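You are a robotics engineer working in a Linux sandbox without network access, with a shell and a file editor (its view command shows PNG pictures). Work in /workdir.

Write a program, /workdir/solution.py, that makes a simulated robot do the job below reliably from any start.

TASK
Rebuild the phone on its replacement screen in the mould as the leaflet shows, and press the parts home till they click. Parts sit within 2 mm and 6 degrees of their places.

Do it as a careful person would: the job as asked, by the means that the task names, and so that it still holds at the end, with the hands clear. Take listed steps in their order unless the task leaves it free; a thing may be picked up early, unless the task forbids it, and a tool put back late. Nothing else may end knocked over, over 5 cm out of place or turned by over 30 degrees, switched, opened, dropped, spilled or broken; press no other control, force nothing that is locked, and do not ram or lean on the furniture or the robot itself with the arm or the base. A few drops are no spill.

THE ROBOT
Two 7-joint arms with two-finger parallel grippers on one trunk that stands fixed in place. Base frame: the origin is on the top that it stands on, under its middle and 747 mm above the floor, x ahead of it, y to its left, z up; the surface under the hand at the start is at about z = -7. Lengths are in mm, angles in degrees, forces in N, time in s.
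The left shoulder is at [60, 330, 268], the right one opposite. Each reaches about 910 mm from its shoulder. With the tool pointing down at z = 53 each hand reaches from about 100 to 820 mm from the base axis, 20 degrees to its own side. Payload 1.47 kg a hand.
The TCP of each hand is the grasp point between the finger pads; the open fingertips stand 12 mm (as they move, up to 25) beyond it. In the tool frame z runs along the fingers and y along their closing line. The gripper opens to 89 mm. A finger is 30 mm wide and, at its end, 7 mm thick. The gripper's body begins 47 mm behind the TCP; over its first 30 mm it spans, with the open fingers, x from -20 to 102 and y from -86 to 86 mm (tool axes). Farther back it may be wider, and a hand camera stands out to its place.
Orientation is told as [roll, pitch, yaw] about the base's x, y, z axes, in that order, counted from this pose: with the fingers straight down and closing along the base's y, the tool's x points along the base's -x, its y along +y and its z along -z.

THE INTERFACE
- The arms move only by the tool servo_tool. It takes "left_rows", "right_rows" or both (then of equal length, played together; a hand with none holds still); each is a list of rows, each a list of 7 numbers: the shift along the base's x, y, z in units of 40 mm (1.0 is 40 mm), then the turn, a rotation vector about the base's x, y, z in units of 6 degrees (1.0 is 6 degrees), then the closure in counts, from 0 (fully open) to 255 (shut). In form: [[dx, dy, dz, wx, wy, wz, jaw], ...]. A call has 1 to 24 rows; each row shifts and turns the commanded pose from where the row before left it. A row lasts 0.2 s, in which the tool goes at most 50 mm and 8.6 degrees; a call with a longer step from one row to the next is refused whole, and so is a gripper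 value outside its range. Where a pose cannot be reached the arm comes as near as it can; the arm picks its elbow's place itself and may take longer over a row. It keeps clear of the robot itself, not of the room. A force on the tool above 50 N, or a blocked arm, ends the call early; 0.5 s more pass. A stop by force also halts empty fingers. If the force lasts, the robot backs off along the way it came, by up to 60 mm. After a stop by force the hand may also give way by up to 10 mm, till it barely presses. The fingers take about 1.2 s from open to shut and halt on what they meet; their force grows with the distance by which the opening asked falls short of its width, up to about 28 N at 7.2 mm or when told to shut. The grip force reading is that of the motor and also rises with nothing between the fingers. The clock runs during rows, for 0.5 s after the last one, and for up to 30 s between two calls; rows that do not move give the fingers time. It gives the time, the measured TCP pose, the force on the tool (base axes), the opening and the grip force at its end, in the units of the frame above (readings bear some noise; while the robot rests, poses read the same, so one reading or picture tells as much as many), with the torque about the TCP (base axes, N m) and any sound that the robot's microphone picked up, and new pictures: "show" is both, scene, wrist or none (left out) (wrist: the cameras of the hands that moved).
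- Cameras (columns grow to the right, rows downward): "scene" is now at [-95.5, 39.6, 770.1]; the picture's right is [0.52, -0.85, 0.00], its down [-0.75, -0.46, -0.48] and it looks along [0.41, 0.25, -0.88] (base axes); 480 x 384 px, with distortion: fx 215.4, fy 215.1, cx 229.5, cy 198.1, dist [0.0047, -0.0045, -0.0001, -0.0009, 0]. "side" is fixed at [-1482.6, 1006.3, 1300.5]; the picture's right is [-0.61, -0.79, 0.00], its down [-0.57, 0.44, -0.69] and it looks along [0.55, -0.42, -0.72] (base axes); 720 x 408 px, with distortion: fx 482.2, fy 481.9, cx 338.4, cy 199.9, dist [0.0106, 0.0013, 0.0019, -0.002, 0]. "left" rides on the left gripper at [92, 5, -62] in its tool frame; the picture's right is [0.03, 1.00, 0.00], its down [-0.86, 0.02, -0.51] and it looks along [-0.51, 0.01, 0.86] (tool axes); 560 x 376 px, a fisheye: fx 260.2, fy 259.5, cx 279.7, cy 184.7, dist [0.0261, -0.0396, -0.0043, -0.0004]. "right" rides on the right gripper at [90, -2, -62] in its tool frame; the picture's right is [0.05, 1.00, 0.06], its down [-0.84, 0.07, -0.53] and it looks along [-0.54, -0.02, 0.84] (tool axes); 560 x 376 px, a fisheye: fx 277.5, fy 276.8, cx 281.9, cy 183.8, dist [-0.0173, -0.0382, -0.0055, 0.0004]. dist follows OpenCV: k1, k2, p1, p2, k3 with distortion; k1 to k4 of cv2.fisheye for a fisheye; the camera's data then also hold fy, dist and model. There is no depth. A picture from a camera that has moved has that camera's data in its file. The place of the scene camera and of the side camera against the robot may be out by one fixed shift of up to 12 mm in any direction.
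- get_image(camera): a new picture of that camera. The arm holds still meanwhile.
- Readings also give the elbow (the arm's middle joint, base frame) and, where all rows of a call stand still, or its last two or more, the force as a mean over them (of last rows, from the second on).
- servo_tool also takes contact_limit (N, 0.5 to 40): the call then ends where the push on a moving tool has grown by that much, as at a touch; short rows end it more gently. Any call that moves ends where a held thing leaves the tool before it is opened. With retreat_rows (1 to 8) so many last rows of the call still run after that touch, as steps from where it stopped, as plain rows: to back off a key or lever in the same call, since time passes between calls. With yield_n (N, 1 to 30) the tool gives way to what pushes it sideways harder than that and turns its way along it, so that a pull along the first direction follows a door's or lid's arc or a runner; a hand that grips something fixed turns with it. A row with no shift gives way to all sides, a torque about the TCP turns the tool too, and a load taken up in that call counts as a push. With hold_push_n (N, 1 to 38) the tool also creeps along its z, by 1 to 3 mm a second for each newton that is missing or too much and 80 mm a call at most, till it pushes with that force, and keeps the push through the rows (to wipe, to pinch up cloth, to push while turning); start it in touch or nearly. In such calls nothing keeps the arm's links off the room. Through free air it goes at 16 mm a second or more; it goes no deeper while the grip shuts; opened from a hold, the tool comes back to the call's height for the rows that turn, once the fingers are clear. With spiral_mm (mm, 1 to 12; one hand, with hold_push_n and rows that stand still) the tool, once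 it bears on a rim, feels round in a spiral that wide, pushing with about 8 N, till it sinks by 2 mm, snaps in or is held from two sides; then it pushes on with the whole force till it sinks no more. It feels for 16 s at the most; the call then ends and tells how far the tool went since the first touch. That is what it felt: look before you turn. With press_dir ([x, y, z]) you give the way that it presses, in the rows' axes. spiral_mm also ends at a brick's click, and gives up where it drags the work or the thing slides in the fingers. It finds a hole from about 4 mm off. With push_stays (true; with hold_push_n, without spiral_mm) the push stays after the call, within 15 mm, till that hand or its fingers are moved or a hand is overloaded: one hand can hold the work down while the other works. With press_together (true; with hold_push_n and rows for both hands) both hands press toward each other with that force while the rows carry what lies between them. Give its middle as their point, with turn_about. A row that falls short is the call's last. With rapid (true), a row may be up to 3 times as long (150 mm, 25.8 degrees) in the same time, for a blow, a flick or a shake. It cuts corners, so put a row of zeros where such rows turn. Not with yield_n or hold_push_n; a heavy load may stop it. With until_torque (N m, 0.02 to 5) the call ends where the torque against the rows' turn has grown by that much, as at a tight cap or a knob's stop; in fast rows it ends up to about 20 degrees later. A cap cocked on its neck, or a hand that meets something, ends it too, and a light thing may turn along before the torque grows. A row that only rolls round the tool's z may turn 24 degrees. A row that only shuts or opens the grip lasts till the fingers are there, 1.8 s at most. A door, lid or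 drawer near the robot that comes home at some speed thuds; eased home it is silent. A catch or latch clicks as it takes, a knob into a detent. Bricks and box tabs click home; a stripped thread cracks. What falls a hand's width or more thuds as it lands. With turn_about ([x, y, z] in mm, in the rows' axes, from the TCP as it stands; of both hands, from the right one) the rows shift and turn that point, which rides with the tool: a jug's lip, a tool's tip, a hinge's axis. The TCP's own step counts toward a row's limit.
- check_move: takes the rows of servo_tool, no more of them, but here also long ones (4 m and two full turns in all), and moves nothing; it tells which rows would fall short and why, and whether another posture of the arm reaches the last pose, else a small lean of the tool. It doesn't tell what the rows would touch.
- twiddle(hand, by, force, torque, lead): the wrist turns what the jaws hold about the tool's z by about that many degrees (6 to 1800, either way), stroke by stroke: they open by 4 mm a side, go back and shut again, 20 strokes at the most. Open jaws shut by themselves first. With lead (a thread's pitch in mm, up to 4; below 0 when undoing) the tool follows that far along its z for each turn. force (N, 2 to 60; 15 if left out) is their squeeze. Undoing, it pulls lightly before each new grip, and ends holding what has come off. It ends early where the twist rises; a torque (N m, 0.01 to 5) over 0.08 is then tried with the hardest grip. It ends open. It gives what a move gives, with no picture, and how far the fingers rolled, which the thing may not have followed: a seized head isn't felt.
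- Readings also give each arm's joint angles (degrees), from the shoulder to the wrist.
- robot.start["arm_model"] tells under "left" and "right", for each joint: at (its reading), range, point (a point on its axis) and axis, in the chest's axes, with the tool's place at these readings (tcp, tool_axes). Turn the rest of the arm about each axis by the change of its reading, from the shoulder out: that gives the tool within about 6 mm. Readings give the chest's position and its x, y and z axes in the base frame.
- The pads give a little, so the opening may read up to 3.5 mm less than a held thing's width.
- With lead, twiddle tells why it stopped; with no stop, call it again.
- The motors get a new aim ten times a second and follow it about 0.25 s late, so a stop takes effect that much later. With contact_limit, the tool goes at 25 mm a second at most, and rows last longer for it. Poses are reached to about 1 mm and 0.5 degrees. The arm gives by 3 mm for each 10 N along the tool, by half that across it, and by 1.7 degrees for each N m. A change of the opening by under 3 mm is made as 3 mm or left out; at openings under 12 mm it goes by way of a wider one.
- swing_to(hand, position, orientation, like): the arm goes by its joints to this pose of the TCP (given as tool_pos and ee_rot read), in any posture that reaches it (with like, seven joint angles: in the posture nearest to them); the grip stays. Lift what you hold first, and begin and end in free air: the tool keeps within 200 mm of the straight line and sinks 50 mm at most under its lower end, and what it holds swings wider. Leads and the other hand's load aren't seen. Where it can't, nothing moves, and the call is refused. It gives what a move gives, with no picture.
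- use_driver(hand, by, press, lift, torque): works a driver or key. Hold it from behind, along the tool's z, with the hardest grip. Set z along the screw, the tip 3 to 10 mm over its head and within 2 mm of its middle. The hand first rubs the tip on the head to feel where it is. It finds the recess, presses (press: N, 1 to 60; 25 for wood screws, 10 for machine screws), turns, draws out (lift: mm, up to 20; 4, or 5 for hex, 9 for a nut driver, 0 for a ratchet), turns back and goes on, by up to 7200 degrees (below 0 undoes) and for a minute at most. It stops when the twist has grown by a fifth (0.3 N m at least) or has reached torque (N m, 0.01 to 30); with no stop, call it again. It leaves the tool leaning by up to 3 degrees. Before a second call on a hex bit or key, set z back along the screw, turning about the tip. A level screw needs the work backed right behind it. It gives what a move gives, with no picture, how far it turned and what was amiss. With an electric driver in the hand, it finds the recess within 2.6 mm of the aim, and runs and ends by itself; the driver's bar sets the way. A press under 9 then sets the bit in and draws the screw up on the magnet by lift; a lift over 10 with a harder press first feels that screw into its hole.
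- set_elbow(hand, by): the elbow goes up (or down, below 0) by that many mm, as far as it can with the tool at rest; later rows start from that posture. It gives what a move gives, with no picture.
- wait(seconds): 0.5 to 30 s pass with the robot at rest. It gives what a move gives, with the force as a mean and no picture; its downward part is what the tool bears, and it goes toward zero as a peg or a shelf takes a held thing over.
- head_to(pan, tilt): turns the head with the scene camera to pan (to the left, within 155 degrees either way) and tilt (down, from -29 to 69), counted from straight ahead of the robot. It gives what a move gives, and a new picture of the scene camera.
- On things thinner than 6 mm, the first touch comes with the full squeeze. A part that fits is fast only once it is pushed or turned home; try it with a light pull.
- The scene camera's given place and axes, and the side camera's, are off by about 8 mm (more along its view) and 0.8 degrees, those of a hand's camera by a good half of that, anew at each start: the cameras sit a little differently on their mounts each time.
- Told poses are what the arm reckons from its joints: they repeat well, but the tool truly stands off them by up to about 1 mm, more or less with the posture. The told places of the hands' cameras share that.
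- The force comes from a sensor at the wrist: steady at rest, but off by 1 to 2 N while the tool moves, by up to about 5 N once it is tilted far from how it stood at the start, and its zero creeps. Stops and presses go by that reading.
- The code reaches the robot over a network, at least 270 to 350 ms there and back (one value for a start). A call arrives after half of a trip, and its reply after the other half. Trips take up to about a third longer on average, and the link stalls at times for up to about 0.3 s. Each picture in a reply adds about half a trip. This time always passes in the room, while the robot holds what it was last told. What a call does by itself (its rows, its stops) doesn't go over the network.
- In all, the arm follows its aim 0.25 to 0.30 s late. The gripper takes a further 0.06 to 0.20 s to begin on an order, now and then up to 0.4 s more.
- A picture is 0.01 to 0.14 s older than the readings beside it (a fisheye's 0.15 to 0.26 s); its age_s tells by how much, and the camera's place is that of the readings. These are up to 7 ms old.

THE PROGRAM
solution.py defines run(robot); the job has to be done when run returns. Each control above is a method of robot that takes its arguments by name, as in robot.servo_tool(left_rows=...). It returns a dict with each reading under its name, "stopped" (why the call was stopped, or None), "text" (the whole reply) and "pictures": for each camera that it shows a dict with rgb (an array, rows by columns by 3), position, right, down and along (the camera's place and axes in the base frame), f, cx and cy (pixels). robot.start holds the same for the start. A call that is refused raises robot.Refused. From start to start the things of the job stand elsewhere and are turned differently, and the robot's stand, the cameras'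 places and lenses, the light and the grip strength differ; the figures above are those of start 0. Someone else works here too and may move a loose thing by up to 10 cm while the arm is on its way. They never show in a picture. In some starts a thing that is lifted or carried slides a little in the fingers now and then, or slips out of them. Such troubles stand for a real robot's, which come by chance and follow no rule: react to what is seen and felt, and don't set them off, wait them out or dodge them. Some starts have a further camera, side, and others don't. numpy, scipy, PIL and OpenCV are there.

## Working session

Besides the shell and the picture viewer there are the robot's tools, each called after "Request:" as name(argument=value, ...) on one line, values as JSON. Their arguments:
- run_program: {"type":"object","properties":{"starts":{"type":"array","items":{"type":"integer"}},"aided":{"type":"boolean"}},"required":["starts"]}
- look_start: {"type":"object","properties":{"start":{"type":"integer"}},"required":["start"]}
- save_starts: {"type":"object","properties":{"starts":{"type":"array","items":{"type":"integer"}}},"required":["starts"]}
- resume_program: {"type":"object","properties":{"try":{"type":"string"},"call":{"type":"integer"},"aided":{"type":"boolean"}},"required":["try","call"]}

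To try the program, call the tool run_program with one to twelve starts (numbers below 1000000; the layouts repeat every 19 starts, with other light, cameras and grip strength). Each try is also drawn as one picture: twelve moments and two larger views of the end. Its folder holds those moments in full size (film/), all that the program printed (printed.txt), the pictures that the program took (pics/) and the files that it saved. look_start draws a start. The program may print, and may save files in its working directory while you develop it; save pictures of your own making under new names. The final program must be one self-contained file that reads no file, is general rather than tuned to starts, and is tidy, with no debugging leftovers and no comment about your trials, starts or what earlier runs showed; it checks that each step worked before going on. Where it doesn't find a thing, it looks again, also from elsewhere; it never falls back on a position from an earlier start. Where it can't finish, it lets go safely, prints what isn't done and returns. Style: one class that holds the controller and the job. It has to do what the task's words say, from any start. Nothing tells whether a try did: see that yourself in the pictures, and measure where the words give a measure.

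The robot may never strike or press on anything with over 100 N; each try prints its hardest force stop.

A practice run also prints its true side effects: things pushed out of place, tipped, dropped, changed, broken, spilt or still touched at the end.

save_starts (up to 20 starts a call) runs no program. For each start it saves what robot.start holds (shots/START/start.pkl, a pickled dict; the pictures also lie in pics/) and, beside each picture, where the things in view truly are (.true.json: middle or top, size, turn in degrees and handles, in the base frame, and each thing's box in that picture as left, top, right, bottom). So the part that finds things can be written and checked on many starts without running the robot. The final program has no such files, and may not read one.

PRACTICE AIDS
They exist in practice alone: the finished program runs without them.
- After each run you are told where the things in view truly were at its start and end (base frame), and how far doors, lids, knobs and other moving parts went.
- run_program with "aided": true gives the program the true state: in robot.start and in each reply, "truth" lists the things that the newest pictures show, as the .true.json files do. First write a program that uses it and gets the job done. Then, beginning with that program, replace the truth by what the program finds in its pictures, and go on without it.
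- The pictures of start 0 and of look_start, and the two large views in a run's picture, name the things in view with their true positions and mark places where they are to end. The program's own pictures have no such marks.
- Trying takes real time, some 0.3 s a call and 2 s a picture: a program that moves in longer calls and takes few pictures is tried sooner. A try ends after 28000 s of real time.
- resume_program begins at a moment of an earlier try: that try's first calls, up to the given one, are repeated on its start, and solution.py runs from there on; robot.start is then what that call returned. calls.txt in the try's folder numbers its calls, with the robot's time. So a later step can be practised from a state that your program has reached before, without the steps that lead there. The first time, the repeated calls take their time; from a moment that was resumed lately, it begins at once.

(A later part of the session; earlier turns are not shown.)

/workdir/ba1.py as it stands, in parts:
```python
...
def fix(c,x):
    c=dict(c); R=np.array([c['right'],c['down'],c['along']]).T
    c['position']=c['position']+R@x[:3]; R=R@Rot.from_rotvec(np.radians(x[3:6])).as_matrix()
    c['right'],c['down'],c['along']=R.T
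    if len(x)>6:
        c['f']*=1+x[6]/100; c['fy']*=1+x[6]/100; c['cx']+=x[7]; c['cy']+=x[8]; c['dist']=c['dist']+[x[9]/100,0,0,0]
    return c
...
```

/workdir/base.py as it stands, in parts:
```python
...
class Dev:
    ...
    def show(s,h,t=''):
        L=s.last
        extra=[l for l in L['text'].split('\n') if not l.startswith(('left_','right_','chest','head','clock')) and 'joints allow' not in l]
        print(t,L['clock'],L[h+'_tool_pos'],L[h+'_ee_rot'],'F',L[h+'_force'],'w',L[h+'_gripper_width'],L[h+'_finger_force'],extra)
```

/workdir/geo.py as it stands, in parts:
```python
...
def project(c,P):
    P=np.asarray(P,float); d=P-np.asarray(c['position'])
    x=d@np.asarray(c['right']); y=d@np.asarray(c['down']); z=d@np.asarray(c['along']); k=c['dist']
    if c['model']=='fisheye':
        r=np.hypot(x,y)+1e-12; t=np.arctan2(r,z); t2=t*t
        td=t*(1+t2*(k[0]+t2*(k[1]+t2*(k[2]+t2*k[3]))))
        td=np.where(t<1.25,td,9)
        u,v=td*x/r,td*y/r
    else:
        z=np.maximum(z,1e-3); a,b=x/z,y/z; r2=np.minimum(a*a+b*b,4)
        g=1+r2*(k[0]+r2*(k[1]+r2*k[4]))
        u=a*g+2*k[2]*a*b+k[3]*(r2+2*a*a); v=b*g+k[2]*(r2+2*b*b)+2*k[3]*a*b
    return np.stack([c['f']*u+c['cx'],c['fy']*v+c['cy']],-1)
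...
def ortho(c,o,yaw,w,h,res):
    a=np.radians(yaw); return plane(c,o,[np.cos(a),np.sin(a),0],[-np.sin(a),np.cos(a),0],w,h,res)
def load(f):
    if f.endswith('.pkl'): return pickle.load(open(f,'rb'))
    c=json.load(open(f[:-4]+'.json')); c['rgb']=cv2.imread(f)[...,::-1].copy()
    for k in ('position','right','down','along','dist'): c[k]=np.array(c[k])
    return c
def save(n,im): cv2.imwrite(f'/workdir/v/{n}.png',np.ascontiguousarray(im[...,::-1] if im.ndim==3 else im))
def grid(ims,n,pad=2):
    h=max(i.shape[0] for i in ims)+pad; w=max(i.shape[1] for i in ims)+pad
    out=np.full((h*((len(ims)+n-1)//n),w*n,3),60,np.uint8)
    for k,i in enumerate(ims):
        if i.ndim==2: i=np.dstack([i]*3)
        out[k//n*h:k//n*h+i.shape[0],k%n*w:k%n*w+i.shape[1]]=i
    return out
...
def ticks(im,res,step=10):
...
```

View /workdir/v/a.png

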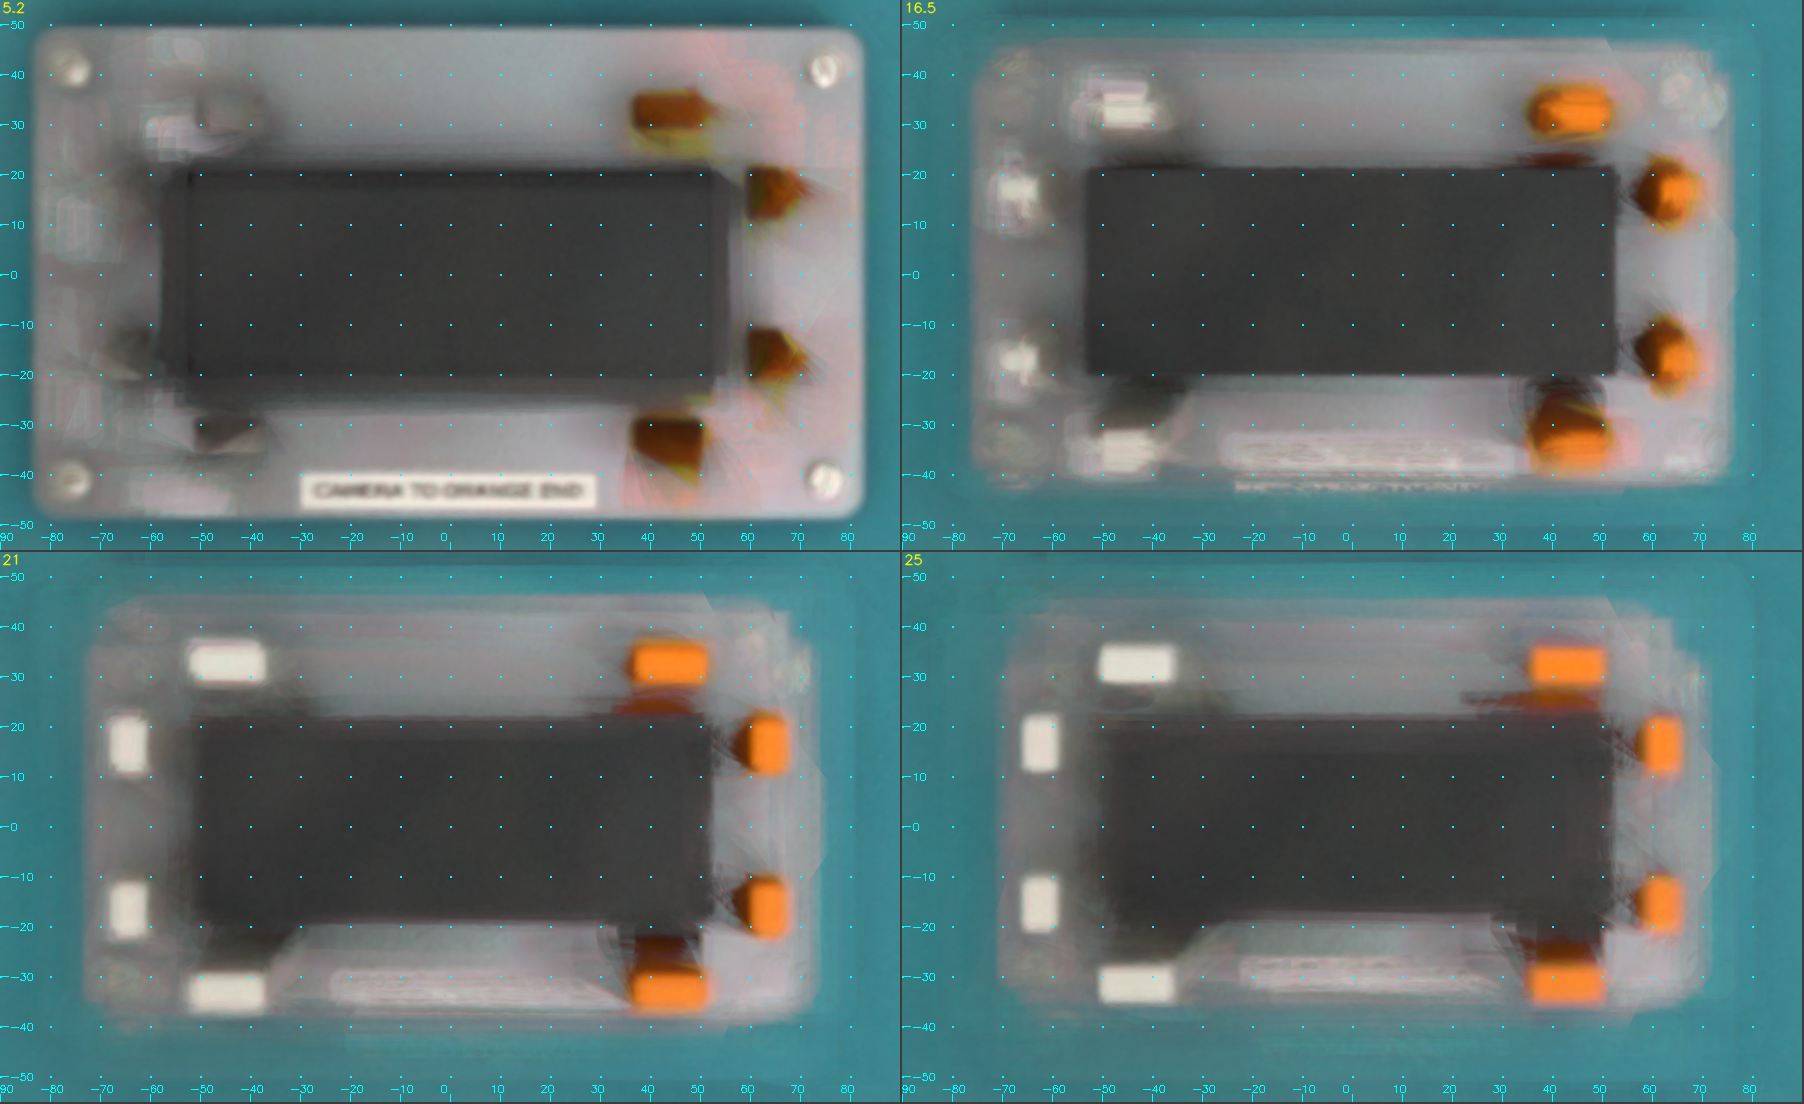

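```bash
cd /workdir; python3 -c "
from ba1 import *
cal=pickle.load(open('cal9.pkl','rb'))
D='runs/003_start9/'
ims=[]
def sh(i): 
    i=i.astype(np.float32); return np.clip(1.3*(i+1.0*(i-cv2.GaussianBlur(i,(0,0),5))),0,255).astype(np.uint8)
C=[fix(load(D+f'frame{i}.pkl'),cal['left']) for i in range(3)]
m=np.mean([ortho(c,[310,268,13],-134,124,62,.075) for c in C[1:]],0)
ims=[ticks(sh(m),.075,5)]
row=[]
for k,n,w in (('batt','flat battery',62),('main','green main board',36),('shield','steel shield',24),('camera','square camera',16),('socket','blue socket board',24),('speaker','black loudspeaker',24)):
    c=fix(load(D+k+'0.pkl'),cal['right']); t=[t for t in c['truth'] if t['name']==n][0]
    row.append(ticks(sh(ortho(c,t['centre'][:2]+[t['foot_top_z'][1]-0.3],t['yaw'],w,56,0.11)),0.11,5))
ims.append(np.hstack(row))
save('a',grid(ims,1)[:1345])
"
```

```text
(no output)
```

View /workdir/v/a.png

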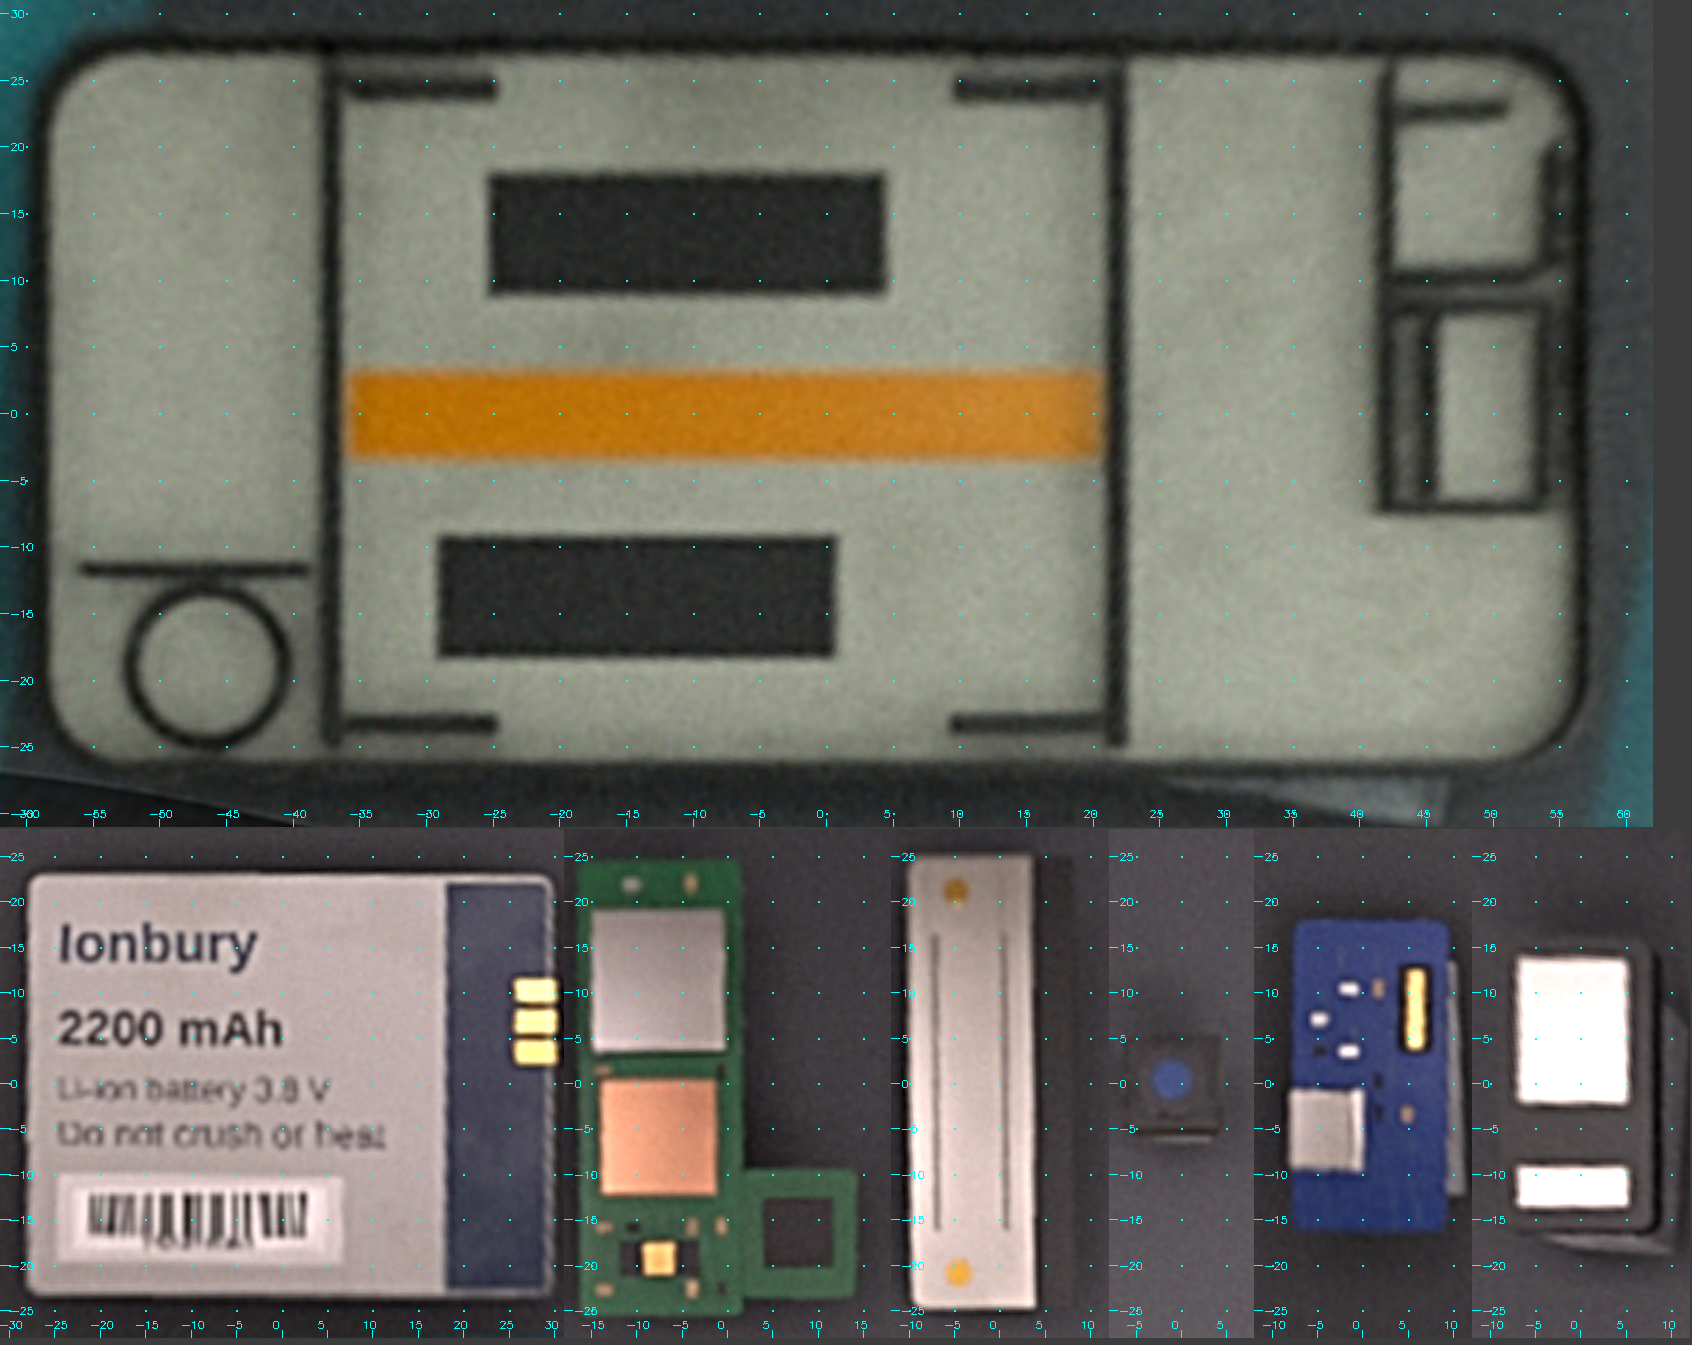

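```bash
cd /workdir; mkdir -p src; cat > src/p0_head.py <<'E'
"""Rebuilds a phone in its mould, part by part, as the leaflet shows.

Things are found by matching drawn models of them against the pictures of the
hand cameras. Lengths are in mm, angles in degrees and forces in N.
"""
from types import SimpleNamespace

import cv2
import numpy as np
from scipy.spatial.transform import Rotation

E
cat > src/p1_models.py <<'E'
COLOURS = {
    "plate": (120, 120, 125), "pad": (42, 42, 42), "white": (185, 182, 172), "orange": (205, 105, 25),
    "steel": (150, 150, 145), "black": (32, 32, 32), "label": (175, 175, 175), "print": (95, 95, 95),
    "amber": (165, 100, 20), "green": (45, 90, 55), "copper": (205, 140, 105), "gold": (220, 180, 90),
    "blue": (35, 50, 105), "navy": (55, 60, 80), "red": (150, 50, 35), "yellow": (215, 170, 45),
    "grey": (52, 52, 52), "tape": (36, 36, 36), "lens": (50, 65, 115), "brass": (95, 75, 40),
}
SHAPES = {
    "mould": [
        ("plate", -84.3, 84.3, -49.8, 49.8, -20, -12, 5),
        ("label", -30, 30, -47.5, -40.6, -12, -12, 0),
        ("print", -27.5, 27.5, -45.3, -42.8, -12, -12, 0),
        ("steel", -79, -73, -44.6, -38.6, -12, -11, 3),
        ("steel", -79, -73, 38.6, 44.6, -12, -11, 3),
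        ("steel", 73, 79, -44.6, -38.6, -12, -11, 3),
        ("steel", 73, 79, 38.6, 44.6, -12, -11, 3),
        ("pad", -53.9, 53.9, -21.3, 21.3, -12, 0, 0),
        ("white", -52, -37.6, 29.2, 36.4, -12, 7.2, 1),
        ("white", -52, -37.6, -36.4, -29.2, -12, 7.2, 1),
        ("white", -67.8, -60.6, 11, 22.4, -12, 7.2, 1),
        ("white", -67.8, -60.6, -22.4, -11, -12, 7.2, 1),
        ("orange", 37.6, 52, 29.2, 36.4, -12, 7.2, 1),
        ("orange", 37.6, 52, -36.4, -29.2, -12, 7.2, 1),
        ("orange", 60.6, 67.8, 11, 22.4, -12, 7.2, 1),
        ("orange", 60.6, 67.8, -22.4, -11, -12, 7.2, 1),
    ],
    "screen": [
        ("black", -60, 60, -28.5, 28.5, 0, 1.6, 7.5),
        ("steel", -59.7, 59.7, -28.2, 28.2, 1.6, 2.1, 7.2),
        ("tape", -57.3, -50.7, -19.3, 19.3, 2.1, 2.1, 0),
        ("amber", -53, 21, -16.4, -7.5, 2.1, 2.1, 0),
        ("tape", 21, 28.5, -17.3, -7, 2.1, 2.1, 0),
        ("label", -9.5, 19, 6.5, 21, 2.1, 2.1, 0),
        ("print", -5.7, 14.5, 9.5, 18.3, 2.1, 2.1, 0),
    ],
    "frame": [
        ("black", -60, 60, -28.5, 28.5, 0, 1.2, 7.5),
        ("steel", -59, 59, -27.5, 27.5, 1.2, 1.2, 6.5),
        ("tape", -25, 5.6, 9.4, 18.6, 1.2, 1.2, 0),
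        ("tape", -28.9, 1.8, -18.6, -9.4, 1.2, 1.2, 0),
        ("amber", -35.8, 22.3, -3.3, 3.3, 1.2, 1.2, 0),
        ("black", -60, 60, -28.5, 28.5, 1.2, 2.4, 7.5, 1.0),
        ("black", -37.7, -36.5, -26, 26, 1.2, 3.5, 0),
        ("black", 22.9, 24.1, -26, 26, 1.2, 3.5, 0),
        ("black", -36.5, -24.5, 24, 25, 1.2, 3.5, 0),
        ("black", -36.5, -24.5, -25, -24, 1.2, 3.5, 0),
        ("black", 10.8, 22.9, 24, 25, 1.2, 3.5, 0),
        ("black", 10.8, 22.9, -25, -24, 1.2, 3.5, 0),
        ("black", -53.2, -40.4, -26.4, -13.6, 1.2, 2.3, 6.4, 0.8),
        ("black", -56.5, -38.9, -12.8, -12, 1.2, 2.3, 0),
        ("black", 43.7, 44.5, -8, 27, 1.2, 2.3, 0),
        ("black", 44.5, 53.5, 22.4, 23.2, 1.2, 2.3, 0),
        ("black", 44.5, 56.5, 9.7, 10.5, 1.2, 2.3, 0),
        ("black", 56.3, 57.1, 10, 20.5, 1.2, 2.3, 0),
        ("black", 44.5, 56.4, 7.5, 8.3, 1.2, 2.3, 0),
        ("black", 44.5, 56.4, -8.3, -7.5, 1.2, 2.3, 0),
        ("black", 47.1, 47.9, -7.5, 7.5, 1.2, 2.3, 0),
        ("black", 55.6, 56.4, -7.5, 7.5, 1.2, 2.3, 0),
    ],
    "main board": [
        ("green", -15.6, 3, -25.5, 25.5, 0, 1.2, 0.5),
        ("green", 2, 15.6, -23.4, -9.1, 0, 1.2, 0.5),
        ("steel", -13.9, 0.9, 4, 20, 1.2, 2.2, 0),
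        ("copper", -12.9, 0.1, -12, 1, 1.2, 2.2, 0),
        ("grey", 5.4, 13.1, -20.2, -12.4, 1.2, 1.8, 0),
        ("grey", -10.8, -2, -21.2, -17.3, 1.2, 1.8, 0),
        ("gold", -8.2, -4.5, -21, -17.4, 1.8, 1.8, 0),
    ],
    "camera": [
        ("brass", -5.35, 5.35, -5.35, 5.35, 0, 2, 0.5),
        ("grey", -5.35, 5.35, -5.35, 5.35, 2, 4, 0.5),
        ("pad", -3.7, 3.7, -3.7, 3.7, 4, 5, 3.7),
        ("lens", -2.2, 2.2, -2.2, 2.2, 5, 5, 2.2),
    ],
    "earpiece": [
        ("steel", -3.5, 3.5, -6.75, 6.75, 0, 3, 0.7),
        ("red", -2, 2, -5, 5, 3, 3, 0),
    ],
    "socket board": [
        ("blue", -8.6, 8.6, -17.4, 17.4, 0, 1.2, 0.7),
        ("steel", -8.8, -1, -10.5, -1.6, 1.2, 2.1, 0),
        ("grey", 3, 6.8, 2.4, 12.4, 1.2, 1.9, 0),
        ("gold", 3.8, 6, 2.9, 11.8, 1.9, 1.9, 0),
        ("label", -3.3, -1.7, 9.1, 10.1, 1.2, 1.2, 0),
        ("label", -6.5, -4.9, 5.7, 6.7, 1.2, 1.2, 0),
        ("label", -3.3, -1.7, 2.2, 3.2, 1.2, 1.2, 0),
    ],
    "motor": [
        ("steel", -4.85, 4.85, -4.85, 4.85, 0, 3.2, 4.85),
        ("yellow", -3.7, 3.7, -3.7, 3.7, 3.2, 3.2, 3.7),
    ],
    "loudspeaker": [
        ("grey", -8.6, 8.6, -16.4, 16.4, 0, 2.8, 1.2),
        ("label", -6.2, 6.2, -2.1, 14.2, 2.8, 2.8, 0),
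        ("label", -6.2, 6.2, -13.7, -9.1, 2.8, 2.8, 0),
    ],
    "battery": [
        ("steel", -29, 29, -23.2, 23.2, 0, 4.3, 1.2),
        ("navy", 17.3, 28.5, -22.7, 22.7, 4.3, 4.3, 0),
        ("gold", 25, 29, 2.3, 12, 4.3, 4.3, 0),
        ("label", -26, 6, -19.7, -9.9, 4.3, 4.3, 0),
        ("print", -22.5, 2, -17, -12, 4.3, 4.3, 0),
        ("print", -25.6, -1, 4.9, 8.1, 4.3, 4.3, 0),
        ("print", -25.6, -3.8, 13.9, 17.2, 4.3, 4.3, 0),
    ],
    "shield": [
        ("steel", -9.1, 4.9, -25.2, 25.2, 0, 1.5, 0.7),
        ("grey", 4.9, 9.1, -25.2, 25.2, 0, 1.5, 0),
        ("gold", -5, -2.4, 20, 22.6, 1.5, 1.5, 1.3),
        ("gold", -5, -2.4, -22.6, -20, 1.5, 1.5, 1.3),
        ("print", -6.3, -5.7, -16.5, 16.5, 1.5, 1.5, 0),
        ("print", 1.4, 2, -16.5, 16.5, 1.5, 1.5, 0),
    ],
    "cover": [
        ("blue", -60, 60, -28.5, 28.5, 0, 4.1, 7.5),
        ("black", 42.5, 55.8, 1.8, 23.5, 4.1, 4.4, 5),
        ("steel", 45.7, 54.1, 12.8, 21.2, 4.4, 4.4, 4.2),
        ("navy", 47.2, 52.6, 14.3, 19.7, 4.4, 4.4, 2.7),
        ("white", 47.2, 51.4, 4.5, 8.7, 4.4, 4.4, 2.1),
    ],
}
E
cat > src/p2_helpers.py <<'E'


def wrap(angle, period=360.0):
    return (angle + period / 2) % period - period / 2


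def unit(vector):
    return vector / np.linalg.norm(vector)


def turn(rotation_vector):
    return Rotation.from_rotvec(rotation_vector, degrees=True).as_matrix()


def pose_at(position, yaw=0.0, axes=None):
    """A 4 x 4 pose from a position and either a yaw or a matrix of axes."""
    pose = np.eye(4)
    pose[:3, :3] = turn([0, 0, yaw]) if axes is None else axes
    pose[:3, 3] = position
    return pose


def carry(pose, points):
    return np.asarray(points, float) @ pose[:3, :3].T + pose[:3, 3]


def yaw_of(pose):
    return float(np.degrees(np.arctan2(pose[1, 0] - pose[0, 1], pose[0, 0] + pose[1, 1])))


def tilt_of(pose):
    return float(np.degrees(np.arccos(np.clip(pose[2, 2], -1, 1))))


def between(start, end):
    """The shift and the rotation vector that take one pose to another, in the axes of the first."""
    step = np.linalg.inv(start) @ end
    return np.r_[step[:3, 3], Rotation.from_matrix(step[:3, :3]).as_rotvec(degrees=True)]


def moved(pose, twist):
    return pose @ pose_at(twist[:3], axes=turn(twist[3:6]))


def blur(image, sigma):
    return cv2.GaussianBlur(image, (0, 0), sigma)


def outline(x0, x1, y0, y1, radius):
    """The corners of a rectangle with rounded corners."""
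    radius = min(radius, (x1 - x0) / 2, (y1 - y0) / 2)
    centres = [(x1 - radius, y1 - radius), (x0 + radius, y1 - radius),
               (x0 + radius, y0 + radius), (x1 - radius, y0 + radius)]
    arc = np.linspace(0, np.pi / 2, 1 if radius <= 0 else 3 if radius < 2 else 6)
    return np.array([(x + radius * np.cos(a + k * np.pi / 2), y + radius * np.sin(a + k * np.pi / 2))
                     for k, (x, y) in enumerate(centres) for a in arc])


def at_height(corners, z):
    return np.c_[corners, np.full(len(corners), z)]


class PhoneBuilder:
    """The controller of the robot and the job that it does."""

    def __init__(self, robot):
        self.robot = robot
        self.scale = 1.0
        self.mount = {hand: np.eye(4) for hand in ("left", "right", "scene")}
        self.models = {}
E
cat > src/p3_vision.py <<'E'

    # ---- Cameras ----

    def make_shot(self, camera, picture, tool=None, opening=0.0):
        """A picture with all that is needed to measure in it."""
        axes = np.array([picture["right"], picture["down"], picture["along"]], float).T
        told = pose_at(picture["position"], axes=Rotation.from_matrix(axes).as_matrix())
        shot = SimpleNamespace(camera=camera, lens=picture, told=told, tool=tool, opening=opening,
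                               rgb=np.asarray(picture["rgb"], np.float32), blurred={})
        shot.clear = self.clear_pixels(shot)
        return shot

    def eye(self, shot):
        return shot.told @ self.mount[shot.camera]

    def project(self, shot, points):
        """The pixels at which points of the base frame show."""
        eye, lens = self.eye(shot), shot.lens
        x, y, z = np.moveaxis((points - eye[:3, 3]) @ eye[:3, :3], -1, 0)
        k = lens["dist"]
        if lens["model"] == "fisheye":
            r = np.hypot(x, y) + 1e-9
            angle = np.arctan2(r, z)
            a2 = np.minimum(angle, 1.2) ** 2
            gain = angle * (1 + a2 * (k[0] + a2 * (k[1] + a2 * (k[2] + a2 * k[3])))) / r
            u, v = gain * x, gain * y
        else:
            x, y = x / np.maximum(z, 1.0), y / np.maximum(z, 1.0)
            r2 = np.minimum(x * x + y * y, 4.0)
            gain = 1 + r2 * (k[0] + r2 * (k[1] + r2 * k[4]))
            u = gain * x + 2 * k[2] * x * y + k[3] * (r2 + 2 * x * x)
            v = gain * y + 2 * k[3] * x * y + k[2] * (r2 + 2 * y * y)
        return np.stack([lens["f"] * u + lens["cx"], lens["fy"] * v + lens["cy"]], -1)

    def clear_pixels(self, shot):
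        """1 where a picture shows the room, 0 where it shows the gripper or the rim of the lens."""
        clear = np.zeros(shot.rgb.shape[:2], np.uint8)
        clear[2:-2, 2:-2] = 1
        if shot.tool is None:
            return clear
        rows, columns = np.indices(clear.shape)
        clear[np.hypot(columns - shot.lens["cx"], rows - shot.lens["cy"]) > 0.475 * clear.shape[1]] = 0
        slack = 7.0 if np.allclose(self.mount[shot.camera], np.eye(4)) else 0.8
        tip, half = -self.tip_length(shot.opening), shot.opening / 2
        boxes = [(20, -60, 60, 44, 60)]
        for reach, thick, low, high in ((15, 7, 0, 12), (15, 13, 12, 30), (19, 32, 30, 70)):
            boxes += [(reach, half, half + thick, tip + low, tip + high),
                      (reach, -half - thick, -half, tip + low, tip + high)]
        for reach, y0, y1, z0, z1 in boxes:
            spans = [np.linspace(a - slack, b + slack, 3) for a, b in ((-reach, reach), (y0, y1), (z0, z1))]
            points = np.stack(np.meshgrid(*spans), -1).reshape(-1, 3)
            pixels = self.project(shot, carry(shot.tool, points))
            cv2.fillConvexPoly(clear, cv2.convexHull(np.rint(pixels).astype(np.int32)), 0)
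        return clear

    @staticmethod
    def tip_length(opening):
        """How far the fingertips stand beyond the TCP; they swing on links 55 mm long."""
        return float(np.sqrt(55.0 ** 2 - (opening / 2 - 8.9) ** 2)) - 30.0

    def sample(self, shot, points, coarse=1):
        """The colours that a picture shows at a grid of points, and where they are in clear view."""
        if coarse not in shot.blurred:
            shot.blurred[coarse] = blur(shot.rgb, 0.7 * coarse) if coarse > 1 else shot.rgb
        pixels = self.project(shot, points).astype(np.float32)
        colours = cv2.remap(shot.blurred[coarse], pixels, None, cv2.INTER_LINEAR, borderMode=cv2.BORDER_REPLICATE)
        return colours, cv2.remap(shot.clear, pixels, None, cv2.INTER_NEAREST).astype(np.float32)

    # ---- Drawn models ----

    def model(self, *names):
        """The convex slabs that draw one thing, or several as they sit together in the mould."""
        if names in self.models:
            return self.models[names]
        slabs, paints = [], []
        for name in names:
            shift = SEATS[name] if len(names) > 1 else (0, 0, 0)
            for colour, x0, x1, y0, y1, z0, z1, radius, *wall in SHAPES[name]:
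                pieces = [outline(x0, x1, y0, y1, radius)]
                if wall:
                    outer, w = pieces[0], wall[0]
                    inner = outline(x0 + w, x1 - w, y0 + w, y1 - w, radius - w)
                    pieces = [np.array([outer[k - 1], outer[k], inner[k], inner[k - 1]]) for k in range(len(outer))]
                if (name, colour) not in paints:
                    paints.append((name, colour))
                levels = np.linspace(z0, z1, int((z1 - z0) / 3) + 2)
                slabs += [SimpleNamespace(corners=np.r_[at_height(piece, high), at_height(piece, low)] + shift,
                                          paint=paints.index((name, colour)), capped=high == z1, thick=high > low)
                          for low, high in zip(levels, levels[1:]) for piece in pieces]
        slabs.sort(key=lambda slab: round(slab.corners[0, 2], 3))
        corners = np.concatenate([slab.corners for slab in slabs])
        face = np.median([slab.corners[0, 2] for slab in slabs if slab.capped])
        colours = np.array([np.multiply(COLOURS[colour], shade) for _, colour in paints for shade in (1, 0.55)])
        self.models[names] = SimpleNamespace(slabs=slabs, corners=corners, face=face,
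                                             colours=colours.astype(np.float32))
        return self.models[names]

    @staticmethod
    def paint(canvas, model, pixels, first=1):
        """Draws the numbers of a model's paints, from the lowest slab up, given the pixels of its corners."""
        pixels = np.rint(np.clip(pixels, -4000, 8000) * 16).astype(np.int32)
        start = 0
        for slab in model.slabs:
            corners = pixels[start:start + len(slab.corners)]
            start += len(corners)
            if slab.thick:
                cv2.fillConvexPoly(canvas, cv2.convexHull(corners), first + 2 * slab.paint + 1, cv2.LINE_8, 4)
            if slab.capped:
                cv2.fillConvexPoly(canvas, corners[:len(corners) // 2], first + 2 * slab.paint, cv2.LINE_8, 4)

    def compare(self, shot, model, pose, coarse=1, backdrop=None):
        """Draws a model where the picture should show it, and tells how it would have to move to match.

        Gives the normal equations of a shift, a turn and a growth (in percent) of the model, and its
        likeness to the picture. A backdrop is a further (model, pose) that lies under it and stays put.
        """
        eye = self.eye(shot)[:3, 3]
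        along = unit(pose[:3, 3] - eye)
        right = unit(pose[:3, 0] - along * (along @ pose[:3, 0]))
        axes = np.array([right, np.cross(along, right), along]).T
        focal, fine = shot.lens["f"] / coarse, 4

        def flatten(points):
            local = (points - eye) @ axes
            return focal * local[..., :2] / np.maximum(local[..., 2:], 20.0)

        corners = flatten(carry(pose, model.corners * self.scale))
        origin = np.floor(np.maximum(corners.min(0), -1.2 * focal)) - 8
        width, height = (np.minimum(corners.max(0), 1.2 * focal) + 9 - origin).astype(int)
        columns, rows = np.meshgrid(np.arange(width) + origin[0], np.arange(height) + origin[1])
        rays = np.dstack([columns, rows, np.full_like(rows, focal)]) @ axes.T
        seen, clear = self.sample(shot, eye + rays, coarse)

        canvas = np.zeros((height * fine, width * fine), np.uint8)
        colours = model.colours
        if backdrop:
            behind = flatten(carry(backdrop[1], backdrop[0].corners * self.scale))
            self.paint(canvas, backdrop[0], (behind - origin + 0.5) * fine - 0.5, 1 + len(colours))
            colours = np.r_[colours, backdrop[0].colours]
        self.paint(canvas, model, (corners - origin + 0.5) * fine - 0.5)
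        used = np.flatnonzero(np.bincount(canvas[::2, ::2].ravel())[1:])
        shares = np.dstack([blur(cv2.resize(cv2.compare(canvas, int(k) + 1, cv2.CMP_EQ), (width, height),
                                            interpolation=cv2.INTER_AREA).astype(np.float32) / 255, 0.95)
                            for k in used])
        own = shares[..., used < len(model.colours)].sum(-1)
        weight = clear * (own > 0.03)
        result = SimpleNamespace(normal=np.zeros((7, 7)), pull=np.zeros(7), likeness=0.0,
                                 visible=float((own * clear).sum() / (own.sum() + 1e-6)))
        if (own * clear).sum() < 12:
            return result

        bare = np.clip(1 - shares.sum(-1), 0, 1)
        outside = clear * (bare > 0.97) + np.float32(1e-5)
        room = blur(seen * outside[..., None], 2.0) * (bare / blur(outside, 2.0))[..., None]
        table = (shares * clear[..., None]).reshape(-1, len(used))
        moments, sums = table.T @ table, table.T @ (seen - room).reshape(-1, 3)
        nominal = colours[used]
        nominal = nominal * (nominal * sums).sum(0) / (nominal * (moments @ nominal)).sum(0)
        fitted = np.linalg.solve(moments + 3 * np.eye(len(used)), sums + 3 * nominal).astype(np.float32)
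        drawn = shares @ fitted + room
        light = blur((seen * drawn).sum(-1) * clear + 1, 6.0) / blur((drawn * drawn).sum(-1) * clear + 1, 6.0)
        drawn *= light[..., None]

        def detail(image):
            smooth = blur(image * clear[..., None], 3.5) / (blur(clear, 3.5)[..., None] + 1e-4)
            return (image - smooth)[weight > 0]

        a = detail(np.sqrt(blur(seen, 0.7) + 4))
        b = detail(np.sqrt(np.maximum(blur(shares @ nominal + room, 0.7), 0) + 4))
        result.likeness = float((a * b).sum() / np.sqrt((a * a).sum() * (b * b).sum() + 1e-6))
        result.seen, result.drawn, result.clear, result.fitted = seen, drawn, clear, (used, fitted, np.diag(moments))  # DEV

        error = detail(seen - drawn)
        slopes = np.stack([detail(cv2.Sobel(drawn, -1, dx, 1 - dx, ksize=1) / 2) for dx in (1, 0)], -1)
        strength = (slopes ** 2).sum((1, 2))
        misfit = (error ** 2).sum(-1)
        noise = float((misfit * strength).sum() / (strength.sum() + 1e-6)) + 4.0
        result.cost = float(np.sqrt(misfit + 100).sum() - 10 * len(misfit))  # DEV
        result.error = (seen - drawn, flatten, origin, eye, axes, focal)  # DEV
        keep = strength > 0.15 * strength.mean()
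        trust = 1 / (noise + 0.7 * misfit[keep]) / 20

        inverse = np.linalg.inv(pose)
        start, ways = carry(inverse, eye), rays[weight > 0][keep] @ pose[:3, :3]
        points = start + ways * ((model.face * self.scale - start[2]) / np.minimum(ways[:, 2], -1.0))[:, None]
        motions = [np.broadcast_to(axis, points.shape) for axis in np.eye(3)]
        motions += [np.cross(np.radians(axis), points) for axis in np.eye(3)] + [points / 100]
        here = flatten(carry(pose, points))
        flow = np.stack([(flatten(carry(pose, points + 0.01 * motion)) - here) * 100 for motion in motions], -1)
        jacobian = (slopes[keep] @ flow).reshape(-1, 7)
        weighted = jacobian * np.repeat(trust, 3)[:, None]
        result.normal, result.pull = weighted.T @ jacobian, weighted.T @ error[keep].ravel()
        return result

    def fit(self, shots, model, guess, spread, levels=(3, 2, 1), backdrop=None, calibrate=False, resize=False,
            start=None):
        """The pose near a guess at which a model best matches some pictures.

        spread tells how far the guess may be off, along and about the model's axes. With calibrate the
        place of the camera on its hand is fitted as well, with resize the size of the phone.
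        """
        pose, camera = (guess if start is None else start).copy(), shots[0].camera
        spreads = np.r_[spread, 3.0 if resize else 1e-4, MOUNT_SPREAD if calibrate else np.full(6, 1e-4)]
        wobble = np.diag(np.square(ARM_WOBBLE)) * (len(shots) > 1)
        for coarse in levels:
            for _ in range(8):
                normal = np.diag(spreads ** -2.0)
                offsets = np.r_[between(guess, pose), 100 * (self.scale - 1) * resize,
                                between(np.eye(4), self.mount[camera]) * calibrate]
                pull = -normal @ offsets
                matches = [self.compare(shot, model, pose, coarse, backdrop) for shot in shots]
                for shot, match in zip(shots, matches):
                    seen_from = np.linalg.inv(self.eye(shot)) @ pose
                    link = np.eye(7, 13)
                    for k, nudge in enumerate(np.eye(6) * 0.01):
                        link[:6, 7 + k] = 100 * between(seen_from, moved(np.eye(4), -nudge) @ seen_from)
                    softened = np.linalg.inv(np.eye(7) + match.normal @ wobble)
                    normal += link.T @ softened @ match.normal @ link
                    pull += link.T @ softened @ match.pull
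                step = np.linalg.solve(normal, pull)
                pose = moved(pose, step[:6])
                if resize:
                    self.scale *= 1 + step[6] / 100
                if calibrate:
                    self.mount[camera] = moved(self.mount[camera], step[7:])
                if np.abs(step).max() < 0.04 * coarse ** 2:
                    break
        visible = np.array([match.visible for match in matches])
        likeness = float(visible @ [match.likeness for match in matches] / (visible.sum() + 1e-6))
        return SimpleNamespace(pose=pose, likeness=likeness, visible=float(visible.max()),
                               matches=matches,  # DEV
                               doubt=np.sqrt(np.diag(np.linalg.inv(normal))[:6]))
E
cat > src/p1b_consts.py <<'E'
MOUNT_SPREAD = (6.0, 6.0, 6.0, 0.5, 0.5, 0.5)
ARM_WOBBLE = (0.15, 0.15, 0.15, 0.06, 0.06, 0.06, 0.0)
E
cat > dev.py <<'E'
import glob,types,sys,time,os
from geo import *
np.set_printoptions(precision=2,suppress=True,linewidth=200)
S=types.ModuleType('S'); exec(''.join(open(f).read() for f in sorted(glob.glob('/workdir/src/p*.py'))),S.__dict__)
from scipy.spatial.transform import Rotation as Rot
def shot_of(B,f,h):
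    p=pickle.load(open(f,'rb')); r=p['read']
    tool=S.pose_at(r[h+'_tool_pos'],axes=Rot.from_euler('xyz',r[h+'_ee_rot'],degrees=True).as_matrix())
    s=B.make_shot(h,p,tool,r[h+'_gripper_width']); s.truth=p.get('truth'); return s
def pp(P): return np.r_[P[:3,3],Rot.from_matrix(P[:3,:3]).as_euler('xyz',degrees=True)]
def viz(m,z=2,g=1.3):
    a=m.seen*(0.5+0.5*m.clear[...,None])*g; e=128+3*(m.seen-m.drawn)*m.clear[...,None]
    return cv2.resize(np.clip(np.hstack([a,m.drawn*g,e]),0,255).astype(np.uint8),None,fx=z,fy=z,interpolation=cv2.INTER_CUBIC)
NAMES={'screen':'replacement screen','frame':'middle frame','main board':'green main board','camera':'square camera','earpiece':'small earpiece','socket board':'blue socket board','motor':'coin motor','loudspeaker':'black loudspeaker','battery':'flat battery','shield':'steel shield','cover':'blue rear cover'}
E
cat > t1.py <<'E'
from dev import *
ims=[]
for h in ('left','right'):
  for idx in (range(12),range(16),(1,2,3,4,8,10),(0,1,2,10,11)):
    B=S.PhoneBuilder(None)
    sh=[shot_of(B,f'runs/004_start9/{h}{i}.pkl',h) for i in idx]
    t=time.time()
    r=B.fit(sh,B.model('mould'),S.pose_at([286,-3,15],-89),[9,9,9,.01,.01,9],levels=(8,4,2),calibrate=True,resize=True)
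    for s in sh: s.clear=B.clear_pixels(s)
    r=B.fit(sh,B.model('mould'),r.pose,[9,9,9,.1,.1,9],levels=(1,),calibrate=True,resize=True)
    print(h,len(sh),pp(r.pose),S.between(np.eye(4),B.mount[h]),round(B.scale,4),round(r.likeness,2),round(time.time()-t,1))
  ims+=[viz(m,1.3) for m in r.matches[1:2]]
save('a',grid(ims,1))
E
python3 t1.py
```

```text
left 12 [284.21  -0.4   21.42  -0.05  -0.08 -91.13] [-2.35 -2.38 -0.25 -0.05  0.26  0.64] 1.0094 0.01 9.1
left 16 [284.49   3.01  15.24  -0.02  -0.02 -91.82] [ -2.4  -11.05  12.63  -0.06   0.11   0.27] 0.9856 -0.0 11.4
left 6 [284.23   1.21  27.37  -0.03  -0.02 -90.99] [-1.96  1.3   2.01 -0.02  0.26  0.39] 0.949 -0.03 4.5
left 5 [280.38   2.71  31.71  -0.02   0.02 -93.11] [ 0.   -3.61 -0.2  -0.02 -0.08 -0.14] 1.003 0.0 3.6
right 12 [285.18  -1.02   8.93  -0.     0.05 -89.34] [8.13 3.41 1.14 0.06 0.38 0.13] 1.0002 -0.01 6.2
right 16 [285.48  -0.12  18.63  -0.06  -0.   -88.32] [ 3.8   5.63 -4.97  0.94  0.23 -0.25] 1.0387 -0.02 10.4
right 6 [286.33  -1.77   9.17   0.01  -0.01 -89.16] [ 8.38 -0.15 -1.01  0.14  0.4   0.01] 1.0534 0.01 3.8
right 5 [280.7   -5.29  11.32  -0.03  -0.03 -88.1 ] [ 1.01  0.9  -1.19  0.49 -0.18 -0.16] 1.0533 0.04 2.7
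```

View /workdir/v/a.png

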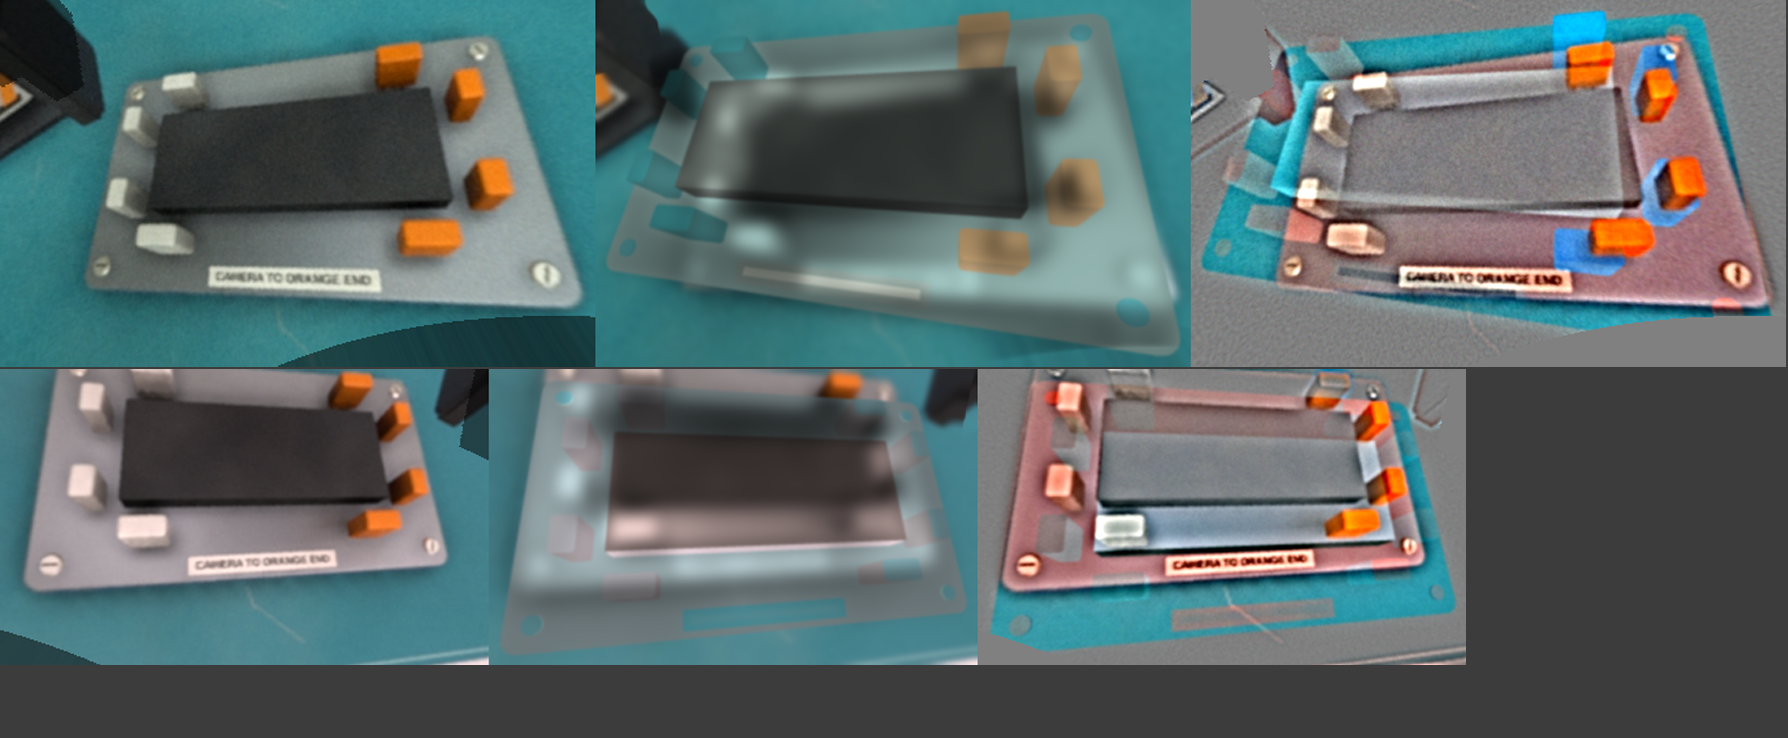

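```bash
cd /workdir; sed -i 's/error = detail(seen - drawn)/error = detail(drawn - seen)/' src/p3_vision.py; python3 t1.py
```

```text
left 12 [288.38  -4.51  12.52  -0.07   0.   -87.62] [ 0.55  2.49 -1.02 -0.32  0.21 -0.22] 0.9801 0.8 4.3
left 16 [288.32  -4.53  16.56  -0.08  -0.02 -87.63] [ 0.78  4.83 -4.18 -0.32  0.22 -0.2 ] 0.9802 0.78 5.6
left 6 [288.41  -4.44  11.01  -0.07  -0.04 -87.33] [ 0.1   1.75  0.1  -0.29  0.37 -0.43] 0.982 0.78 2.5
left 5 [288.28  -4.31  11.7   -0.09  -0.04 -87.54] [ 0.63  2.08 -0.25 -0.27  0.23 -0.26] 0.9805 0.77 2.7
right 12 [288.43  -4.51  10.54  -0.05   0.02 -87.58] [-6.84 -6.44 -3.05 -0.37 -0.23 -0.32] 0.9821 0.82 3.8
right 16 [288.38  -4.55  16.66  -0.07   0.06 -87.7 ] [-6.57 -3.5  -8.58 -0.37 -0.34 -0.22] 0.983 0.82 4.7
right 6 [288.51  -4.5   11.15  -0.07   0.03 -87.7 ] [-6.57 -6.17 -3.77 -0.37 -0.32 -0.22] 0.9829 0.83 2.0
right 5 [288.36  -4.57  10.98  -0.04   0.04 -87.7 ] [-6.88 -6.44 -3.83 -0.42 -0.27 -0.17] 0.984 0.83 1.7
```

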